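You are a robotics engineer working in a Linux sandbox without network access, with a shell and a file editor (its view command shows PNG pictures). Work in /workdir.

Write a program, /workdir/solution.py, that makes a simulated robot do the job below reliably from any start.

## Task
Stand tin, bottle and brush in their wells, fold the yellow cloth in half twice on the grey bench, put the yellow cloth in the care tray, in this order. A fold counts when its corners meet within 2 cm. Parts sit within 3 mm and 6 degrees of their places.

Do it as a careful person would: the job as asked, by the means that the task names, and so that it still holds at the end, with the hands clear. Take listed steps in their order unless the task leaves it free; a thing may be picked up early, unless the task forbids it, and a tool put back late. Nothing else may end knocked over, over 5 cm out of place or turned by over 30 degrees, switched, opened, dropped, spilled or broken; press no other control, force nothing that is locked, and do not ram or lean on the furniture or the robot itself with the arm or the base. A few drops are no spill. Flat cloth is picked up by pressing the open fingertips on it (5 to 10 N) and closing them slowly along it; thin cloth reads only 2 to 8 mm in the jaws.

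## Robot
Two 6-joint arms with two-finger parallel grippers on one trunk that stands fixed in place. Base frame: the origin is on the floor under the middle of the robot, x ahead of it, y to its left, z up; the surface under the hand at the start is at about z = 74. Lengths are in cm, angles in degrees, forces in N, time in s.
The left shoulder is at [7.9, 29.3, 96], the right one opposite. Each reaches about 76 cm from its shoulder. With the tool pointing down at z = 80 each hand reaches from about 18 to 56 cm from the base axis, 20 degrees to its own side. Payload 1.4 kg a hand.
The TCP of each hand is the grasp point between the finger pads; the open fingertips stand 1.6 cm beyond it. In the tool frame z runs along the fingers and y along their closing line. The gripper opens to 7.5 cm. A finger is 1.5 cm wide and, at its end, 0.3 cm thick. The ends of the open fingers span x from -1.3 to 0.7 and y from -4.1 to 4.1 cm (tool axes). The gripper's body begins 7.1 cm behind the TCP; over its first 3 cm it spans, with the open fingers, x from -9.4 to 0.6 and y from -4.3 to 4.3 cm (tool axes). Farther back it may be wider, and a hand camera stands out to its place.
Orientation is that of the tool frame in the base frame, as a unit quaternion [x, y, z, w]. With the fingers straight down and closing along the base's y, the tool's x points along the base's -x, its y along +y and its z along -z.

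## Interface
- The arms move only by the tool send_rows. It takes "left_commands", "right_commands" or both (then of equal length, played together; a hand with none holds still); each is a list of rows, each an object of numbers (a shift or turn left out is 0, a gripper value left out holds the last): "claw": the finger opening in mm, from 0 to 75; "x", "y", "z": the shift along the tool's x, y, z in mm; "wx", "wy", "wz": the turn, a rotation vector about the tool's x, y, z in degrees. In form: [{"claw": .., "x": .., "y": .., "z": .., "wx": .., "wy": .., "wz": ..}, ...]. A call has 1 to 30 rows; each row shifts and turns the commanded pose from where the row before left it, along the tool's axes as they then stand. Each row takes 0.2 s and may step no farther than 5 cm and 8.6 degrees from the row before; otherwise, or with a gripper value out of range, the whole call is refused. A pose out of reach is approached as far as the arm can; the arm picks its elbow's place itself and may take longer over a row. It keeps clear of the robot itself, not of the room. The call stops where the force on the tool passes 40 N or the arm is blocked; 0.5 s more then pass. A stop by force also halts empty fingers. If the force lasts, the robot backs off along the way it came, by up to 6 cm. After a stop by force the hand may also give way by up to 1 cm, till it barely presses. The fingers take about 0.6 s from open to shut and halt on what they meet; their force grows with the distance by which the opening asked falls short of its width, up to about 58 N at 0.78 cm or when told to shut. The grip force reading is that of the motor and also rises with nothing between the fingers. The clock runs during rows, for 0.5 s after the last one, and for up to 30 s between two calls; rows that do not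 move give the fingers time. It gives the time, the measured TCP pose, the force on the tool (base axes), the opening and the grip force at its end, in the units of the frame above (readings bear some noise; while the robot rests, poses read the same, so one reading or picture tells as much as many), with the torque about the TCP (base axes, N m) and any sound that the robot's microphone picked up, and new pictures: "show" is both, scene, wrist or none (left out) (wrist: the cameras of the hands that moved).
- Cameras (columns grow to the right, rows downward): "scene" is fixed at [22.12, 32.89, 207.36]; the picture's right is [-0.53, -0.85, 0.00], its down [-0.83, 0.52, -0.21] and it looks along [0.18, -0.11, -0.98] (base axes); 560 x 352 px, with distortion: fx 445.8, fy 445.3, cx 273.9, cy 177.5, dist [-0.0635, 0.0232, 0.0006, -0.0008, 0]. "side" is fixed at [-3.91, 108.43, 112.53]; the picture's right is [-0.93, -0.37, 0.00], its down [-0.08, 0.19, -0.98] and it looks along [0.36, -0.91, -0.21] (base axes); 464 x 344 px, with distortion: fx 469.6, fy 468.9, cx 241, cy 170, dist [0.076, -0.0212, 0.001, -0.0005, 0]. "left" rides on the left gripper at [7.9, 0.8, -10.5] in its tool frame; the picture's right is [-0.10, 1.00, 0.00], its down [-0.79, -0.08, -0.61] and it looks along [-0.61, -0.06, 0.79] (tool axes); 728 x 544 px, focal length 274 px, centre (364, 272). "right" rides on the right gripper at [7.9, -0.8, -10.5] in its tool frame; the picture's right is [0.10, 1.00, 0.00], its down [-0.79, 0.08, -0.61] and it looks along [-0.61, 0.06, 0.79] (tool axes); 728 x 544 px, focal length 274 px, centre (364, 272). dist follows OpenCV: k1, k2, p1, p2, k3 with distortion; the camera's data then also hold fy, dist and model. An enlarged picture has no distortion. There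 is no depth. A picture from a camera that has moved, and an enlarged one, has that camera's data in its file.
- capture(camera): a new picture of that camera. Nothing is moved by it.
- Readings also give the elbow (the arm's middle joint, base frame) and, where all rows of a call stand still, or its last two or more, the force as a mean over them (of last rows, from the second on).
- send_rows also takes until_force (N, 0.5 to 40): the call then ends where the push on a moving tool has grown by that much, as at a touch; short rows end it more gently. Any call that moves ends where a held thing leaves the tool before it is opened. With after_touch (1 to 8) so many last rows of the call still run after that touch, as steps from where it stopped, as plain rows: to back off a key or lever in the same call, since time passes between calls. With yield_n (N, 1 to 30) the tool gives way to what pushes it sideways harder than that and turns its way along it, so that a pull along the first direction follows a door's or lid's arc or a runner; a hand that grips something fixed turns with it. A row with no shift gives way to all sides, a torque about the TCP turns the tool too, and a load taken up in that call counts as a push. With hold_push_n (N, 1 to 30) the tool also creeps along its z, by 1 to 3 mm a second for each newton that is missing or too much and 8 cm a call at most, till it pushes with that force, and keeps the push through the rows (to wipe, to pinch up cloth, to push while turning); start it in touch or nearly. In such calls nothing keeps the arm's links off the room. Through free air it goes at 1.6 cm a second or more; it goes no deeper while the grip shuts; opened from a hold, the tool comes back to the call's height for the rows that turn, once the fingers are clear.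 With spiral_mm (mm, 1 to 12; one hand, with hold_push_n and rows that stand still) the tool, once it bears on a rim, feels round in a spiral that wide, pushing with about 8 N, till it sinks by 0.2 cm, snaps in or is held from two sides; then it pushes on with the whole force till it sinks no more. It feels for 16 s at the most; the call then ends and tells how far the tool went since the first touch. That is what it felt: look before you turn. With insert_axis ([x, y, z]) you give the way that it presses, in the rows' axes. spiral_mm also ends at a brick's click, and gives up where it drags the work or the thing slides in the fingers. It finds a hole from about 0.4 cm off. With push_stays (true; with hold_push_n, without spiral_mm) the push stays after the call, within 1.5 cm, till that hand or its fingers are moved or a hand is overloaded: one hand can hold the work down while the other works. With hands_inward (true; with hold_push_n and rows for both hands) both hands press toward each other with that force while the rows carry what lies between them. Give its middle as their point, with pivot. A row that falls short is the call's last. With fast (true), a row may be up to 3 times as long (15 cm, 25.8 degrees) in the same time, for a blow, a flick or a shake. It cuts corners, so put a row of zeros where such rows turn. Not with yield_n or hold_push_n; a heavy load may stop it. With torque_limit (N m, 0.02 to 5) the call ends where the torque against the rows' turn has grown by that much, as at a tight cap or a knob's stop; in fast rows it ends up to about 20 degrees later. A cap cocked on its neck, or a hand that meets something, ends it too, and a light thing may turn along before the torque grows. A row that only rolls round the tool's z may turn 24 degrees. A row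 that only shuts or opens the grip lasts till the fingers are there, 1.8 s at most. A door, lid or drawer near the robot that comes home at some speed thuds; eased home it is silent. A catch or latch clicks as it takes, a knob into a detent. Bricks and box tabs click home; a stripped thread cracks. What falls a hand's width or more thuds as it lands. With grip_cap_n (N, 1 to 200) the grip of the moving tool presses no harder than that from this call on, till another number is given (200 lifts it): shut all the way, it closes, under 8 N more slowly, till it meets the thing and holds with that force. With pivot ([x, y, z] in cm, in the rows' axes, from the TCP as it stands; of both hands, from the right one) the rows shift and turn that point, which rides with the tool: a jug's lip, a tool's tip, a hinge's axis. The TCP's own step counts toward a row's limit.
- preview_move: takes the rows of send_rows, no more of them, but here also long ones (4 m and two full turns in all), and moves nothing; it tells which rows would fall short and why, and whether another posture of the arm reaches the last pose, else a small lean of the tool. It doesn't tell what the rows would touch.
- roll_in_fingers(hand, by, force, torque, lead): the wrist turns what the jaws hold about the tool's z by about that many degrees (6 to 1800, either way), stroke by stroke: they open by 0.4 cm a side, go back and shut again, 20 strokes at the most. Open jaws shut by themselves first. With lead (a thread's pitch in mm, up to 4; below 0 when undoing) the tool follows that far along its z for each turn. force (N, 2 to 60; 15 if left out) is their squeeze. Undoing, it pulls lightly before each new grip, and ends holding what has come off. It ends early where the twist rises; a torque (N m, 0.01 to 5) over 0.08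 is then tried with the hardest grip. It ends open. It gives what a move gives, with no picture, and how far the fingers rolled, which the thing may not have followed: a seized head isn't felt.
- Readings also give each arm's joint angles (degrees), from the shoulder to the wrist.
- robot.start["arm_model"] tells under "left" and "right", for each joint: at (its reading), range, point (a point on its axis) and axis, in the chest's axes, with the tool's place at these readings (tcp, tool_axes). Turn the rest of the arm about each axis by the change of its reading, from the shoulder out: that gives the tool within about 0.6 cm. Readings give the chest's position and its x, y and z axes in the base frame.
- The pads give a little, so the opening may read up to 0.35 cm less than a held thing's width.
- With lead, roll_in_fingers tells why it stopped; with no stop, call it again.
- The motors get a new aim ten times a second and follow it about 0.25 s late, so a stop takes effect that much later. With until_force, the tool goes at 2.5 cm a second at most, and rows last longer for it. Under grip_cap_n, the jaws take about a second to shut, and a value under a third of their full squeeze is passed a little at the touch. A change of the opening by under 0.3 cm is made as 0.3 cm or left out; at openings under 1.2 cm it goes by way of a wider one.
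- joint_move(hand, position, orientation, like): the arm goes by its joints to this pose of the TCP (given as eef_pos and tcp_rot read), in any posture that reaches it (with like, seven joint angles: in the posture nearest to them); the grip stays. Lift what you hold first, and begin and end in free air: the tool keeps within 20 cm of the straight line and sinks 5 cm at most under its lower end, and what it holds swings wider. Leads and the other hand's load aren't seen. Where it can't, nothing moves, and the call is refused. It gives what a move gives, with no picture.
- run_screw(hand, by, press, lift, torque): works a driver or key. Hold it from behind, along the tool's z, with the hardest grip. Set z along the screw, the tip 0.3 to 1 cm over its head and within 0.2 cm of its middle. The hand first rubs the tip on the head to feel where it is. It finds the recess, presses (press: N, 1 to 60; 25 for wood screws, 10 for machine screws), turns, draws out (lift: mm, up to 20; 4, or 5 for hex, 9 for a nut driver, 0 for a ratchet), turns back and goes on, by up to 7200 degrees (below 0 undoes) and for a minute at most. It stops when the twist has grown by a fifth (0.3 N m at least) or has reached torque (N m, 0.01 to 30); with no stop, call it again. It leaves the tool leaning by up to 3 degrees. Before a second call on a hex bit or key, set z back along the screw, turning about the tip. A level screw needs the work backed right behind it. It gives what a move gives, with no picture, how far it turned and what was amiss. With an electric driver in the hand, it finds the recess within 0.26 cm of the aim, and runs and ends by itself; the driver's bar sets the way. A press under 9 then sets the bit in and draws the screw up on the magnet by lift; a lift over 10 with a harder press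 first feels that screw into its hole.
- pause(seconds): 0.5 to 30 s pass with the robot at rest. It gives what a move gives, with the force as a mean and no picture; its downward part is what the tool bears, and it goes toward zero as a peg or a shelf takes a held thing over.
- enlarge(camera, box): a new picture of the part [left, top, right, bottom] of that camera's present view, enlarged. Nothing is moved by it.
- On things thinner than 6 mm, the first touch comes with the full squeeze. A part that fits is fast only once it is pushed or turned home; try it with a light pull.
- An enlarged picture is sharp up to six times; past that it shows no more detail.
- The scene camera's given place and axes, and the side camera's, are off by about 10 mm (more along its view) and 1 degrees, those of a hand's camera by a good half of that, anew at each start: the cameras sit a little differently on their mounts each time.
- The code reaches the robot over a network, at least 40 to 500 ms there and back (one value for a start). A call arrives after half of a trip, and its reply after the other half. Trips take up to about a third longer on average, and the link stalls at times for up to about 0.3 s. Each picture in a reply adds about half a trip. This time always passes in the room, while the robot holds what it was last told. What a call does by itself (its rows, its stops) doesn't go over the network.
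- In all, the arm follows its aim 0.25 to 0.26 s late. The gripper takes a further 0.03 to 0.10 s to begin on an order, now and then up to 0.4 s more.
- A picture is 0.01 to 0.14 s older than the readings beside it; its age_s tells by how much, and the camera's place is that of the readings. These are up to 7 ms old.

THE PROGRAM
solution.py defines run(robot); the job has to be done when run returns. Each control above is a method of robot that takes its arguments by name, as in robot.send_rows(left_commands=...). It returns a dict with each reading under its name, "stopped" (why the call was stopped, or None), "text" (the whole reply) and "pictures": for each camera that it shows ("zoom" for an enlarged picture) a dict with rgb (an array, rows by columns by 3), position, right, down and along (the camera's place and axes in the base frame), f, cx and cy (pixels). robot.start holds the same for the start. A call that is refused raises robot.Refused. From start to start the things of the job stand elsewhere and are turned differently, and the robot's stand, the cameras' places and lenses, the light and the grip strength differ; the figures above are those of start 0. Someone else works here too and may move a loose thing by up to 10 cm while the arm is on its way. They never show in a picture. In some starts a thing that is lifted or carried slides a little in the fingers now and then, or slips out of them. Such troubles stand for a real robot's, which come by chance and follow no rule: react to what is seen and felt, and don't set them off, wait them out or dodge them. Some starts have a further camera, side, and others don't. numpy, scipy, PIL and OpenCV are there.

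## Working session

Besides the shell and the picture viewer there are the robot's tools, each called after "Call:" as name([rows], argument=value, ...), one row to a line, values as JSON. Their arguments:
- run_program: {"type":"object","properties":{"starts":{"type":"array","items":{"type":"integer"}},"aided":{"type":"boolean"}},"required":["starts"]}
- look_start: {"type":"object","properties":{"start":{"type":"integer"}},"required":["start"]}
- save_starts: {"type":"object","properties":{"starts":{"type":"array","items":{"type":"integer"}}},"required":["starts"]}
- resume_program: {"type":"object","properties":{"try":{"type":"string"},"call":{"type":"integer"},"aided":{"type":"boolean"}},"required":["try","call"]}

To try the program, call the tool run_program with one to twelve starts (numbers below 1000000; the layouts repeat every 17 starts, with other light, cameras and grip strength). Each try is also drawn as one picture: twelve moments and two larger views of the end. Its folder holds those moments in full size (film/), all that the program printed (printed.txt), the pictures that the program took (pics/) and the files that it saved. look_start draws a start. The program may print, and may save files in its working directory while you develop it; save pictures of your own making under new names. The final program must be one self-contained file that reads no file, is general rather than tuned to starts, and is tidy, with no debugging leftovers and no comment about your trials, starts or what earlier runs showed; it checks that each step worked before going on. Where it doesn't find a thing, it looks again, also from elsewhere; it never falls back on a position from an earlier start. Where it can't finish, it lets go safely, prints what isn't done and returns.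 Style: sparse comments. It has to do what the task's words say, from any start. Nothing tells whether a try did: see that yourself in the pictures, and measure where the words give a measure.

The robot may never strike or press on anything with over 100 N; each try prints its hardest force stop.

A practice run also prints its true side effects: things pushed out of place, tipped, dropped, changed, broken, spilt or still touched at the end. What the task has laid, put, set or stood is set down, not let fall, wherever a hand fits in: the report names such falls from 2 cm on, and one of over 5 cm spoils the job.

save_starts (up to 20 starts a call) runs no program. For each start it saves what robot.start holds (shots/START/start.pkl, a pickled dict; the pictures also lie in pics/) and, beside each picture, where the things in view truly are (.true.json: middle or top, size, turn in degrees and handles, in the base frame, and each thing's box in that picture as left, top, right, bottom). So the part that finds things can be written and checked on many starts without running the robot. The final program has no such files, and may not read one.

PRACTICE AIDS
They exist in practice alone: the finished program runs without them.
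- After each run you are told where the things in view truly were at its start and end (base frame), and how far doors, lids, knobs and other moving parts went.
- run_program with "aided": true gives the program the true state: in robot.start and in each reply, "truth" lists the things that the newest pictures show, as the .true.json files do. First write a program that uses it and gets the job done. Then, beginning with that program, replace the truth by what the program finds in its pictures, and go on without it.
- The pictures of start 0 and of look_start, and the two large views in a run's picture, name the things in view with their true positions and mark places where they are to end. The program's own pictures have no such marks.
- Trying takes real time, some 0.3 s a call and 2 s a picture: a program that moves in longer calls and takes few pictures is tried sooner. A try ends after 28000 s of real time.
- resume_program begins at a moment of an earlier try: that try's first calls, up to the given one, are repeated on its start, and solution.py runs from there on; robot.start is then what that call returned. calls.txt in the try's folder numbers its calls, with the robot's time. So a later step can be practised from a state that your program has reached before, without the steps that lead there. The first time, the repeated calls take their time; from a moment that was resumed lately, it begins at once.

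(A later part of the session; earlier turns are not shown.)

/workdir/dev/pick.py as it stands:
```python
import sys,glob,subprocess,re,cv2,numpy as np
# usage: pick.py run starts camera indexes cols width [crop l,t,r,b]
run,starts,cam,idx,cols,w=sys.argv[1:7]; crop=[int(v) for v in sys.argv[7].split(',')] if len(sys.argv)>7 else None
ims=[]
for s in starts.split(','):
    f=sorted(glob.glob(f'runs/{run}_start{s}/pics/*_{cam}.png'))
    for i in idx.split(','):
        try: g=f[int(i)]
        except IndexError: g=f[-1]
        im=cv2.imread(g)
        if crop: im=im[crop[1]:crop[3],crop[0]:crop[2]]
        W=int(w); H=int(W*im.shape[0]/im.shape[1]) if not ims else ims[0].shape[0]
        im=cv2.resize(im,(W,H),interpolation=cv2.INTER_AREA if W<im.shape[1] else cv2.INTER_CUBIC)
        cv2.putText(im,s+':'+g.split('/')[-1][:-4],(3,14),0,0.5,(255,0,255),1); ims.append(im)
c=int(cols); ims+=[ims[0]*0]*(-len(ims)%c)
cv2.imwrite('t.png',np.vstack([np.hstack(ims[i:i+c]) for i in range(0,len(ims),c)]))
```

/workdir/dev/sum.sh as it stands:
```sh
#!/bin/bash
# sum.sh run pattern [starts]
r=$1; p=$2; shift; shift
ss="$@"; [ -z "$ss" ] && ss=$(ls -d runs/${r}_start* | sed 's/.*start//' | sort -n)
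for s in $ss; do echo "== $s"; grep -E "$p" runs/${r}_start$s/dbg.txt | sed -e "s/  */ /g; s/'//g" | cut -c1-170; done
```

Call:
run_program(starts=[0,1,2,3,4,5,6,7,8,9,10,11], aided=true)

```text
start 0: the program ran to its end; ended at 231 s after 173 calls; force stops 0; side effects: none; picture: runs/040_start0/film.png
truly, at the start (base frame, cm): green wax tin middle [28.4, 0.7, 75.2], turned -108.0 degrees; wooden polishing brush middle [29.3, -17.4, 75.4], turned 47.0 degrees; leather cream bottle middle [30.2, -25.4, 77.4], turned -87.0 degrees; yellow cloth middle [41.6, 27.6, 74.1], its own corners [[28.5, 45.5, 74.1], [23.9, 15.6, 74.1], [53.9, 10.4, 74.1], [58.4, 40.3, 74.1]], 100% lying open; grey bench top [63.8, 0.3, 74.0], turned -90.0 degrees; care tray top [47.5, -7.0, 74.6], turned -90.0 degrees; wooden care tray middle [47.5, -14.2, 75.2], turned -90.0 degrees
truly, at the end (base frame, cm): green wax tin middle [28.4, 0.7, 75.2], turned -108.0 degrees; wooden polishing brush middle [29.3, -17.4, 75.4], turned 47.0 degrees; leather cream bottle middle [30.2, -25.4, 77.4], turned -87.0 degrees; yellow cloth middle [40.4, 17.3, 75.6], its own corners [[38.4, 26.6, 74.1], [38.4, 26.1, 74.2], [40.7, 27.1, 74.1], [40.3, 25.3, 74.4]], 19% lying open; grey bench top [63.8, 0.3, 74.0], turned -90.0 degrees; care tray top [47.5, -7.0, 74.6], turned -90.0 degrees; wooden care tray middle [47.5, -14.2, 75.2], turned -90.0 degrees

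start 1: the program ran to its end; ended at 221 s after 155 calls; force stops 0; side effects: none; picture: runs/040_start1/film.png
truly, at the start (base frame, cm): green wax tin middle [38.7, -9.0, 75.2], turned -86.0 degrees; wooden polishing brush middle [40.3, -30.0, 75.4], turned 2.0 degrees; leather cream bottle middle [38.3, -39.3, 77.4], turned -66.0 degrees; yellow cloth middle [53.2, 15.3, 74.1], its own corners [[37.3, 30.7, 74.1], [37.8, 0.5, 74.1], [68.2, 0.4, 74.1], [67.6, 30.7, 74.1]], 100% lying open; grey bench top [73.7, -9.7, 74.0], turned -90.0 degrees; care tray top [57.5, -17.0, 74.6], turned -90.0 degrees; wooden care tray middle [57.5, -24.2, 75.2], turned -90.0 degrees
truly, at the end (base frame, cm): green wax tin middle [38.7, -9.0, 75.2], turned -86.0 degrees; wooden polishing brush middle [40.3, -30.0, 75.4], turned 2.0 degrees; leather cream bottle middle [38.3, -39.3, 77.4], turned -66.0 degrees; yellow cloth middle [42.5, 7.9, 75.1], its own corners [[31.6, 11.9, 74.5], [32.9, 11.5, 74.5], [33.7, 11.0, 74.3], [33.2, 3.6, 74.1]], 30% lying open; grey bench top [73.7, -9.7, 74.0], turned -90.0 degrees; care tray top [57.5, -17.0, 74.6], turned -90.0 degrees; glue brush middle [14.2, 70.6, 76.3], turned -170.0 degrees; wooden care tray middle [57.5, -24.2, 75.2], turned -90.0 degrees; white charger middle [27.7, 81.8, 86.6], turned -90.0 degrees; glue-caked board middle [-8.3, 79.6, 77.0], turned -179.0 degrees

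start 2: the program ran to its end; ended at 202 s after 134 calls; force stops 0; side effects: ck cloth is still touched; picture: runs/040_start2/film.png
truly, at the start (base frame, cm): green wax tin middle [35.9, -5.9, 75.2], turned -87.0 degrees; wooden polishing brush middle [34.9, -18.1, 75.4], turned 150.0 degrees; leather cream bottle middle [33.8, -34.1, 77.4], turned -108.0 degrees; yellow cloth middle [53.1, 21.5, 74.1], its own corners [[38.0, 37.8, 74.1], [36.9, 7.5, 74.1], [67.3, 5.8, 74.1], [68.4, 36.1, 74.1]], 100% lying open; grey bench top [68.7, -4.7, 74.0], turned -90.0 degrees; care tray top [52.5, -12.0, 74.6], turned -90.0 degrees; wooden care tray middle [52.5, -19.2, 75.2], turned -90.0 degrees
truly, at the end (base frame, cm): green wax tin middle [35.9, -5.9, 75.2], turned -87.0 degrees; wooden polishing brush middle [34.9, -18.1, 75.4], turned 150.0 degrees; leather cream bottle middle [33.8, -34.1, 77.4], turned -108.0 degrees; yellow cloth middle [38.4, 24.3, 92.9], its own corners [[33.6, 22.2, 77.6], [31.3, 21.4, 106.9], [33.1, 21.9, 104.1], [34.7, 21.6, 77.2]], 10% lying open; grey bench top [68.7, -4.7, 74.0], turned -90.0 degrees; care tray top [52.5, -12.0, 74.6], turned -90.0 degrees; wooden care tray middle [52.5, -19.2, 75.2], turned -90.0 degrees
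truly, parts that move: brown mailer right front ear turns from 90 (shut) to 0 (open) degrees: -0 at the start, -0 to -0 on the way, -0 at the end; brown mailer front wall turns from 90 (shut) to 0 (open) degrees: 0 at the start, 0 to 0 on the way, 0 at the end; brown mailer right inner wall turns from 90 (shut) to 0 (open) degrees: 0 at the start, 0 to 0 on the way, 0 at the end

start 3: the program ran to its end; ended at 281 s after 185 calls; force stops 0; side effects: none; picture: runs/040_start3/film.png
truly, at the start (base frame, cm): green wax tin middle [37.1, -15.5, 75.2], turned -101.0 degrees; wooden polishing brush middle [39.1, -28.6, 75.4], turned -126.0 degrees; leather cream bottle middle [42.6, -36.1, 77.4], turned -73.0 degrees; yellow cloth middle [54.0, 18.8, 74.1], its own corners [[37.0, 33.1, 74.1], [39.7, 2.9, 74.1], [70.0, 5.0, 74.1], [67.3, 35.2, 74.1]], 100% lying open; grey bench top [73.7, -9.7, 74.0], turned -90.0 degrees; care tray top [57.5, -17.0, 74.6], turned -90.0 degrees; wooden care tray middle [57.5, -24.2, 75.2], turned -90.0 degrees
truly, at the end (base frame, cm): green wax tin middle [37.1, -15.5, 75.2], turned -101.0 degrees; wooden polishing brush middle [39.1, -28.6, 75.4], turned -126.0 degrees; leather cream bottle middle [42.6, -36.1, 77.4], turned -73.0 degrees; yellow cloth middle [57.1, -19.0, 75.3], its own corners [[50.9, -10.8, 75.0], [49.7, -11.3, 74.8], [50.7, -10.8, 74.8], [53.4, -10.9, 75.0]], 26% lying open; grey bench top [73.7, -9.7, 74.0], turned -90.0 degrees; care tray top [57.5, -17.0, 74.6], turned -90.0 degrees; glue brush middle [14.2, 70.6, 76.3], turned -170.0 degrees; white charger middle [27.7, 81.8, 86.6], turned -90.0 degrees; crusted glue pot middle [-8.1, 79.6, 81.3], turned 180.0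 degrees; glue-caked board middle [-8.3, 79.6, 77.0], turned -179.0 degrees; wooden care tray middle [57.5, -24.2, 75.2], turned -90.0 degrees

start 4: the program ran to its end; ended at 281 s after 179 calls; force stops 0; side effects: none; picture: runs/040_start4/film.png
truly, at the start (base frame, cm): green wax tin middle [39.8, -11.7, 75.2], turned -80.0 degrees; wooden polishing brush middle [40.3, -25.4, 75.4], turned -136.0 degrees; leather cream bottle middle [42.4, -36.7, 77.4], turned -73.0 degrees; yellow cloth middle [53.2, 19.4, 74.1], its own corners [[37.5, 35.1, 74.1], [37.6, 4.8, 74.1], [67.9, 4.3, 74.1], [67.9, 34.5, 74.1]], 100% lying open; grey bench top [73.7, -9.7, 74.0], turned -90.0 degrees; care tray top [57.5, -17.0, 74.6], turned -90.0 degrees; wooden care tray middle [57.5, -24.2, 75.2], turned -90.0 degrees
truly, at the end (base frame, cm): green wax tin middle [39.8, -11.7, 75.2], turned -80.0 degrees; wooden polishing brush middle [40.3, -25.4, 75.4], turned -136.0 degrees; leather cream bottle middle [42.4, -36.7, 77.4], turned -73.0 degrees; yellow cloth middle [57.8, -16.8, 75.1], its own corners [[49.3, -10.1, 74.7], [52.5, -7.9, 74.7], [52.9, -7.6, 74.9], [52.6, -9.3, 75.0]], 29% lying open; grey bench top [73.7, -9.7, 74.0], turned -90.0 degrees; care tray top [57.5, -17.0, 74.6], turned -90.0 degrees; glue brush middle [14.2, 70.6, 76.3], turned -170.0 degrees; white charger middle [27.7, 81.8, 86.6], turned -90.0 degrees; crusted glue pot middle [-8.1, 79.6, 81.3], turned 180.0 degrees; wooden care tray middle [57.5, -24.2, 75.2], turned -90.0 degrees; glue-caked board middle [-8.3, 79.6, 77.0], turned -179.0 degrees

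start 5: the program ran to its end; ended at 229 s after 172 calls; force stops 0; side effects: none; picture: runs/040_start5/film.png
truly, at the start (base frame, cm): green wax tin middle [39.3, -16.3, 75.2], turned -105.0 degrees; wooden polishing brush middle [40.0, -29.9, 75.4], turned 47.0 degrees; leather cream bottle middle [40.9, -39.4, 77.4], turned -84.0 degrees; yellow cloth middle [54.2, 11.4, 74.1], its own corners [[38.5, 27.0, 74.1], [38.6, -3.2, 74.1], [69.0, -3.7, 74.1], [68.9, 26.6, 74.1]], 100% lying open; grey bench top [73.7, -9.7, 74.0], turned -90.0 degrees; care tray top [57.5, -17.0, 74.6], turned -90.0 degrees
truly, at the end (base frame, cm): green wax tin middle [39.3, -16.3, 75.2], turned -105.0 degrees; wooden polishing brush middle [40.0, -29.9, 75.4], turned 47.0 degrees; leather cream bottle middle [40.9, -39.4, 77.4], turned -84.0 degrees; yellow cloth middle [59.3, -18.9, 75.4], its own corners [[51.6, -11.5, 74.7], [52.3, -11.2, 74.7], [52.5, -12.0, 74.9], [50.7, -15.7, 75.1]], 26% lying open; grey bench top [73.7, -9.7, 74.0], turned -90.0 degrees; care tray top [57.5, -17.0, 74.6], turned -90.0 degrees; glue brush middle [14.2, 70.6, 76.3], turned -170.0 degrees; white charger middle [27.7, 81.8, 86.6], turned -90.0 degrees; crusted glue pot middle [-8.1, 79.6, 81.3], turned 180.0 degrees; glue-caked board middle [-8.3, 79.6, 77.0], turned -179.0 degrees

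start 6: the program ran to its end; ended at 191 s after 133 calls; force stops 0; side effects: ck cloth is still touched; picture: runs/040_start6/film.png
truly, at the start (base frame, cm): green wax tin middle [35.3, -5.2, 75.2], turned -113.0 degrees; wooden polishing brush middle [34.1, -18.5, 75.4], turned -114.0 degrees; leather cream bottle middle [36.0, -28.0, 77.4], turned -86.0 degrees; yellow cloth middle [53.0, 25.0, 74.1], its own corners [[33.6, 35.8, 74.1], [42.0, 6.7, 74.1], [71.3, 14.5, 74.1], [63.0, 43.6, 74.1]], 100% lying open; grey bench top [68.8, 0.3, 74.0], turned -90.0 degrees; care tray top [52.5, -7.0, 74.6], turned -90.0 degrees; wooden care tray middle [52.5, -14.2, 75.2], turned -90.0 degrees
truly, at the end (base frame, cm): green wax tin middle [35.3, -5.2, 75.2], turned -113.0 degrees; wooden polishing brush middle [34.1, -18.5, 75.4], turned -114.0 degrees; leather cream bottle middle [36.0, -28.0, 77.4], turned -86.0 degrees; yellow cloth middle [39.3, 30.0, 92.9], its own corners [[33.9, 31.2, 77.2], [32.6, 26.1, 103.6], [33.9, 25.7, 103.9], [35.9, 29.2, 76.7]], 9% lying open; grey bench top [68.8, 0.3, 74.0], turned -90.0 degrees; care tray top [52.5, -7.0, 74.6], turned -90.0 degrees

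start 7: the program ran to its end; ended at 244 s after 176 calls; force stops 0; side effects: none; picture: runs/040_start7/film.png
truly, at the start (base frame, cm): green wax tin middle [39.6, -16.5, 75.2], turned -90.0 degrees; wooden polishing brush middle [39.1, -28.1, 75.4], turned 129.0 degrees; leather cream bottle middle [39.2, -36.9, 77.4], turned -101.0 degrees; yellow cloth middle [55.9, 14.1, 74.1], its own corners [[36.8, 25.4, 74.1], [44.4, -3.9, 74.1], [74.0, 3.2, 74.1], [66.4, 32.5, 74.1]], 100% lying open; grey bench top [73.7, -9.7, 74.0], turned -90.0 degrees; care tray top [57.5, -17.0, 74.6], turned -90.0 degrees
truly, at the end (base frame, cm): green wax tin middle [39.6, -16.5, 75.2], turned -90.0 degrees; wooden polishing brush middle [39.1, -28.1, 75.4], turned 129.0 degrees; leather cream bottle middle [39.2, -36.9, 77.4], turned -101.0 degrees; yellow cloth middle [58.8, -19.7, 75.4], its own corners [[55.4, -13.3, 75.0], [52.8, -11.4, 74.7], [53.2, -11.4, 74.9], [55.5, -13.2, 75.2]], 25% lying open; grey bench top [73.7, -9.7, 74.0], turned -90.0 degrees; care tray top [57.5, -17.0, 74.6], turned -90.0 degrees; glue brush middle [14.2, 70.6, 76.3], turned -170.0 degrees; white charger middle [27.7, 81.8, 86.6], turned -90.0 degrees; crusted glue pot middle [-8.1, 79.6, 81.3], turned 180.0 degrees; glue-caked board middle [-8.3, 79.6, 77.0], turned -179.0 degrees; wooden care tray middle [57.5, -24.2, 75.2], turned -90.0 degrees

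start 8: the program ran to its end; ended at 259 s after 160 calls; force stops 0; side effects: none; picture: runs/040_start8/film.png
truly, at the start (base frame, cm): green wax tin middle [38.9, -13.2, 75.2], turned -73.0 degrees; wooden polishing brush middle [37.7, -28.7, 75.4], turned -7.0 degrees; leather cream bottle middle [41.9, -38.1, 77.4], turned -104.0 degrees; yellow cloth middle [50.4, 15.3, 74.1], its own corners [[33.3, 29.5, 74.1], [36.2, -0.6, 74.1], [66.5, 1.6, 74.1], [63.7, 31.7, 74.1]], 100% lying open; grey bench top [73.7, -9.7, 74.0], turned -90.0 degrees; care tray top [57.5, -17.0, 74.6], turned -90.0 degrees; wooden care tray middle [57.5, -24.2, 75.2], turned -90.0 degrees
truly, at the end (base frame, cm): green wax tin middle [38.9, -13.2, 75.2], turned -73.0 degrees; wooden polishing brush middle [37.7, -28.7, 75.4], turned -7.0 degrees; leather cream bottle middle [41.9, -38.1, 77.4], turned -104.0 degrees; yellow cloth middle [56.5, -18.1, 75.1], its own corners [[49.4, -10.6, 75.1], [48.5, -11.6, 74.8], [49.0, -11.0, 74.9], [51.5, -10.6, 75.3]], 27% lying open; grey bench top [73.7, -9.7, 74.0], turned -90.0 degrees; care tray top [57.5, -17.0, 74.6], turned -90.0 degrees

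start 9: the program ran to its end; ended at 230 s after 142 calls; force stops 0; side effects: ck cloth is still touched; picture: runs/040_start9/film.png
truly, at the start (base frame, cm): green wax tin middle [27.8, -16.7, 75.2], turned -108.0 degrees; wooden polishing brush middle [30.3, -30.4, 75.4], turned 147.0 degrees; leather cream bottle middle [28.3, -40.7, 77.4], turned -88.0 degrees; yellow cloth middle [46.8, 11.5, 74.1], its own corners [[34.3, 29.8, 74.1], [28.7, 0.1, 74.1], [58.5, -6.1, 74.1], [64.0, 23.6, 74.1]], 100% lying open; grey bench top [63.7, -14.7, 74.0], turned -90.0 degrees; care tray top [47.5, -22.0, 74.6], turned -90.0 degrees; wooden care tray middle [47.5, -29.2, 75.2], turned -90.0 degrees
truly, at the end (base frame, cm): green wax tin middle [27.8, -16.7, 75.2], turned -108.0 degrees; wooden polishing brush middle [30.3, -30.4, 75.4], turned 147.0 degrees; leather cream bottle middle [28.3, -40.7, 77.4], turned -88.0 degrees; yellow cloth middle [36.0, 6.3, 76.1], its own corners [[25.3, 9.1, 75.5], [31.5, 13.1, 79.8], [32.1, 12.3, 79.7], [25.8, 5.9, 74.3]], 27% lying open; grey bench top [63.7, -14.7, 74.0], turned -90.0 degrees; care tray top [47.5, -22.0, 74.6], turned -90.0 degrees; wooden care tray middle [47.5, -29.2, 75.2], turned -90.0 degrees; rolled leather strap middle [45.0, 15.3, 48.1], turned -90.0 degrees

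start 10: the program ran to its end; ended at 217 s after 145 calls; force stops 0; side effects: ck cloth is still touched; picture: runs/040_start10/film.png
truly, at the start (base frame, cm): green wax tin middle [32.2, -11.1, 75.2], turned -94.0 degrees; wooden polishing brush middle [33.9, -24.1, 75.4], turned 65.0 degrees; leather cream bottle middle [33.9, -32.2, 77.4], turned -118.0 degrees; yellow cloth middle [47.7, 21.5, 74.1], its own corners [[38.1, 41.4, 74.1], [28.2, 12.8, 74.1], [56.7, 2.4, 74.1], [66.6, 31.0, 74.1]], 100% lying open; grey bench top [68.7, -4.7, 74.0], turned -90.0 degrees; care tray top [52.5, -12.0, 74.6], turned -90.0 degrees; wooden care tray middle [52.5, -19.2, 75.2], turned -90.0 degrees
truly, at the end (base frame, cm): green wax tin middle [32.2, -11.1, 75.2], turned -94.0 degrees; wooden polishing brush middle [33.9, -24.1, 75.4], turned 65.0 degrees; leather cream bottle middle [33.9, -32.2, 77.4], turned -118.0 degrees; yellow cloth middle [44.9, 13.0, 76.1], its own corners [[41.7, 24.5, 75.3], [48.3, 19.1, 83.6], [46.9, 20.1, 80.4], [36.2, 20.9, 74.1]], 29% lying open; grey bench top [68.7, -4.7, 74.0], turned -90.0 degrees; care tray top [52.5, -12.0, 74.6], turned -90.0 degrees; wooden care tray middle [52.5, -19.2, 75.2], turned -90.0 degrees; brown mailer front wall middle [48.5, -4.7, 47.1], turned to 0.0 degrees (shut 90.0, open 0.0)
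truly, parts that move: brown mailer front wall turns from 90 (shut) to 0 (open) degrees: 0 at the start, 0 to 0 on the way, 0 at the end

start 11: the program ran to its end; ended at 281 s after 188 calls; force stops 0; side effects: none; picture: runs/040_start11/film.png
truly, at the start (base frame, cm): green wax tin middle [40.8, -14.8, 75.2], turned -110.0 degrees; wooden polishing brush middle [39.9, -28.7, 75.4], turned -38.0 degrees; leather cream bottle middle [39.5, -38.2, 77.4], turned -64.0 degrees; yellow cloth middle [56.2, 13.7, 74.1], its own corners [[39.7, 28.5, 74.1], [41.4, -1.7, 74.1], [71.8, -0.5, 74.1], [70.0, 29.7, 74.1]], 100% lying open; grey bench top [73.7, -9.7, 74.0], turned -90.0 degrees; care tray top [57.5, -17.0, 74.6], turned -90.0 degrees; wooden care tray middle [57.5, -24.2, 75.2], turned -90.0 degrees
truly, at the end (base frame, cm): green wax tin middle [40.8, -14.8, 75.2], turned -110.0 degrees; wooden polishing brush middle [39.9, -28.7, 75.4], turned -38.0 degrees; leather cream bottle middle [39.5, -38.2, 77.4], turned -64.0 degrees; yellow cloth middle [60.6, -16.2, 75.4], its own corners [[55.6, -6.9, 77.6], [57.2, -8.4, 74.9], [57.2, -8.8, 74.9], [52.7, -9.3, 74.7]], 26% lying open; grey bench top [73.7, -9.7, 74.0], turned -90.0 degrees; care tray top [57.5, -17.0, 74.6], turned -90.0 degrees; glue brush middle [14.2, 70.6, 76.3], turned -170.0 degrees; white charger middle [27.7, 81.8, 86.6], turned -90.0 degrees; crusted glue pot middle [-8.1, 79.6, 81.3], turned 180.0 degrees; glue-caked board middle [-8.3, 79.6, 77.0], turned -179.0 degrees; wooden care tray middle [57.5, -24.2, 75.2], turned -90.0 degrees
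```

```bash
cd /workdir; dev/sum.sh 040 '^(V|LAY_|LANDED|UNFIN|TAKE_EDGE)' | sed -e 's/[][(),{}:]//g; s/True //'; python dev/pick.py 040 0,1,2,3,4,5,6,7,8,9,10,11 zoom -1 6 250
```

```text
== 0
V 1 -90 False 3
LAY_IN_TWO -0.8 -0.6 0.4 0.5 0.3 0.5
TAKE_EDGE 0.43 from tip -2.1 -4.2 1.6 -1.5 -2.1 -0.3
LANDED 8.3 3.2 free 1.2 -2.0 0.2 dir -90
LAY_IN_FOUR hT 1.6 -1.8 0.0 hB 1.8 0.5 0.3 fT 2.0 -1.5 0.1 max 2.5 dir -119
UNFINISHED the right hand cannot look at the cloth
== 1
V -1 0 3
LAY_IN_TWO -0.2 0.2 0.4 0.2 0.7 0.7
TAKE_EDGE 0.39 from tip -1.7 -2.1 1.1 -0.1 -2.1 0.1
LANDED -2.2 -6.3 free 2.3 -7.8 1.0 dir 0
LAY_IN_FOUR hT 3.1 -7.3 0.4 hB 3.6 -6.5 0.2 fT 2.1 -8.2 0.4 max 8.5 dir 25
UNFINISHED the cloth is out of the right arms reach
== 2
V -1 -45 False 3
LAY_IN_TWO -1.9 -0.5 0.1 -1.7 1.9 2.0
TAKE_EDGE 0.55 from tip -2.5 -3.5 1.1 -1.5 -2.0 -0.3
UNFINISHED a place is out of the left arms reach
== 3
V 1 -90 3
LAY_IN_TWO -0.7 -0.3 0.2 0.3 0.4 0.7
TAKE_EDGE 0.42 from tip -1.6 -3.7 0.9 -0.9 -2.0 -0.1
LANDED 2.8 0.1 free 0.6 -0.2 -0.1 dir -90
LAY_IN_FOUR hT -0.0 -0.6 0.3 hB 0.6 1.4 0.1 fT 0.6 -0.2 -0.2 max 2.1 dir -95
TAKE_EDGE 0.22 hT 0.0 -0.2 0.1 hB -0.0 2.2 0.1 fT 0.6 -0.2 0.0 max 2.5
LAY_IN_TRAY hT 0.0 0.2 0.2 hB 0.1 2.7 0.2 fT 0.5 -1.0 0.0 max 3.7 at -6.3 13.2 0.9
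== 4
V 1 -90 False 6
LAY_IN_TWO -1.0 -0.6 0.0 0.3 0.3 0.7
TAKE_EDGE 0.38 from tip -4.0 -4.4 -1.2 -3.6 -3.3 -1.0
LANDED 3.6 0.6 free 6.4 4.0 0.0 dir -90
LAY_IN_FOUR hT 0.0 0.0 0.1 hB 0.1 1.0 0.1 fT 6.6 3.8 0.0 max 7.6 dir -91
TAKE_EDGE 0.83 hT 1.4 -2.1 0.0 hB 0.8 0.5 0.4 fT 6.5 3.8 0.0 max 7.9
LAY_IN_TRAY hT 2.6 -3.5 -0.2 hB 1.7 -0.3 0.1 fT 0.3 -0.4 -0.2 max 4.4 at -5.7 15.5 0.8
== 5
V -1 0 6
LAY_IN_TWO -0.2 0.1 0.1 0.0 0.8 0.5
TAKE_EDGE 0.5 from tip -2.5 -4.5 0.2 -3.3 -4.5 -0.4
LANDED 1.5 -1.5 free 2.2 -2.9 1.1 dir 0
LAY_IN_FOUR hT 2.7 -1.5 0.4 hB 2.2 -2.1 0.1 fT 2.1 -3.4 -0.1 max 4.0 dir -3
TAKE_EDGE 0.4 hT 2.9 -2.6 0.4 hB 2.6 -3.0 0.1 fT 1.7 -3.5 -0.1 max 4.0
LAY_IN_TRAY hT 1.6 -4.5 -0.4 hB 1.8 -3.7 -0.2 fT 0.9 -4.2 -0.4 max 4.8 at -5.7 11.6 0.8
== 6
V -1 -45 False 6
LAY_IN_TWO -0.7 0.0 0.4 0.1 0.8 0.5
TAKE_EDGE 0.58 from tip -3.0 -4.8 -0.7 -3.3 -3.9 -0.9
UNFINISHED a place is out of the left arms reach
== 7
V 1 -90 6
LAY_IN_TWO -1.8 -0.2 0.0 1.3 -0.4 0.3
TAKE_EDGE 0.79 from tip -3.2 -3.7 -2.3 -3.3 -2.6 -2.4
LANDED 3.5 2.6 free 6.0 3.9 0.0 dir -90
LAY_IN_FOUR hT 1.9 3.8 0.5 hB 1.8 4.0 0.7 fT 5.6 4.5 0.0 max 7.1 dir -97
TAKE_EDGE 0.32 hT 1.5 3.6 0.3 hB 1.4 3.8 0.5 fT 5.2 4.8 0.0 max 7.1
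LAY_IN_TRAY hT 1.9 2.2 0.1 hB 1.8 2.3 0.3 fT 0.0 -0.4 -0.2 max 3.3 at -3.3 11.9 1.0
== 8
V 1 -90 False 4.5
LAY_IN_TWO -1.1 -0.6 0.1 0.3 0.2 0.6
TAKE_EDGE 0.41 from tip -2.7 -3.8 2.0 -1.7 -1.9 -0.1
LANDED 7.7 2.6 free 1.4 -1.2 0.1 dir -90
LAY_IN_FOUR hT -1.1 0.6 0.3 hB -0.8 3.1 0.0 fT 1.6 -1.1 0.1 max 4.9 dir -95
TAKE_EDGE 0.32 hT -0.4 0.3 0.2 hB -1.1 2.4 0.1 fT 1.9 -0.5 0.2 max 4.2
LAY_IN_TRAY hT -0.4 0.4 0.2 hB -0.4 2.5 0.4 fT 0.6 -0.5 -0.1 max 3.2 at -7.9 13.2 1.0
== 9
V -1 0 4.5
LAY_IN_TWO -0.1 0.6 0.5 -0.1 1.1 0.8
TAKE_EDGE 0.27 from tip -3.1 -2.4 -1.0 -2.8 -1.1 -0.4
LANDED -1.6 -8.6 free -0.3 -3.2 1.3 dir 0
UNFINISHED the strips free end was not seen
== 10
V -1 -45 False 4.5
LAY_IN_TWO -0.4 0.1 0.3 -0.6 1.1 0.3
TAKE_EDGE 0.32 from tip -1.8 -3.8 2.1 -2.0 -3.5 -0.2
LANDED -5.0 -2.7 free 2.2 -6.0 1.2 dir -45
UNFINISHED the strips free end was not seen
== 11
V -1 0 4.5
LAY_IN_TWO -1.5 0.0 -0.2 -0.2 0.6 0.3
TAKE_EDGE 0.42 from tip -2.7 -4.2 0.1 -2.3 -3.3 -0.6
LANDED -2.8 -5.6 free 5.9 -6.1 0.0 dir 0
LAY_IN_FOUR hT 3.3 -4.6 0.5 hB 3.3 -4.5 0.3 fT 5.9 -6.3 0.0 max 8.7 dir 3
TAKE_EDGE 0.26 hT 2.9 -4.9 0.4 hB 3.0 -4.6 0.3 fT 5.4 -6.8 0.0 max 8.7
LAY_IN_TRAY hT 4.5 -0.8 0.2 hB 4.5 -0.4 0.2 fT 3.0 -2.3 2.9 max 4.8 at -1.8 15.8 1.5
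```

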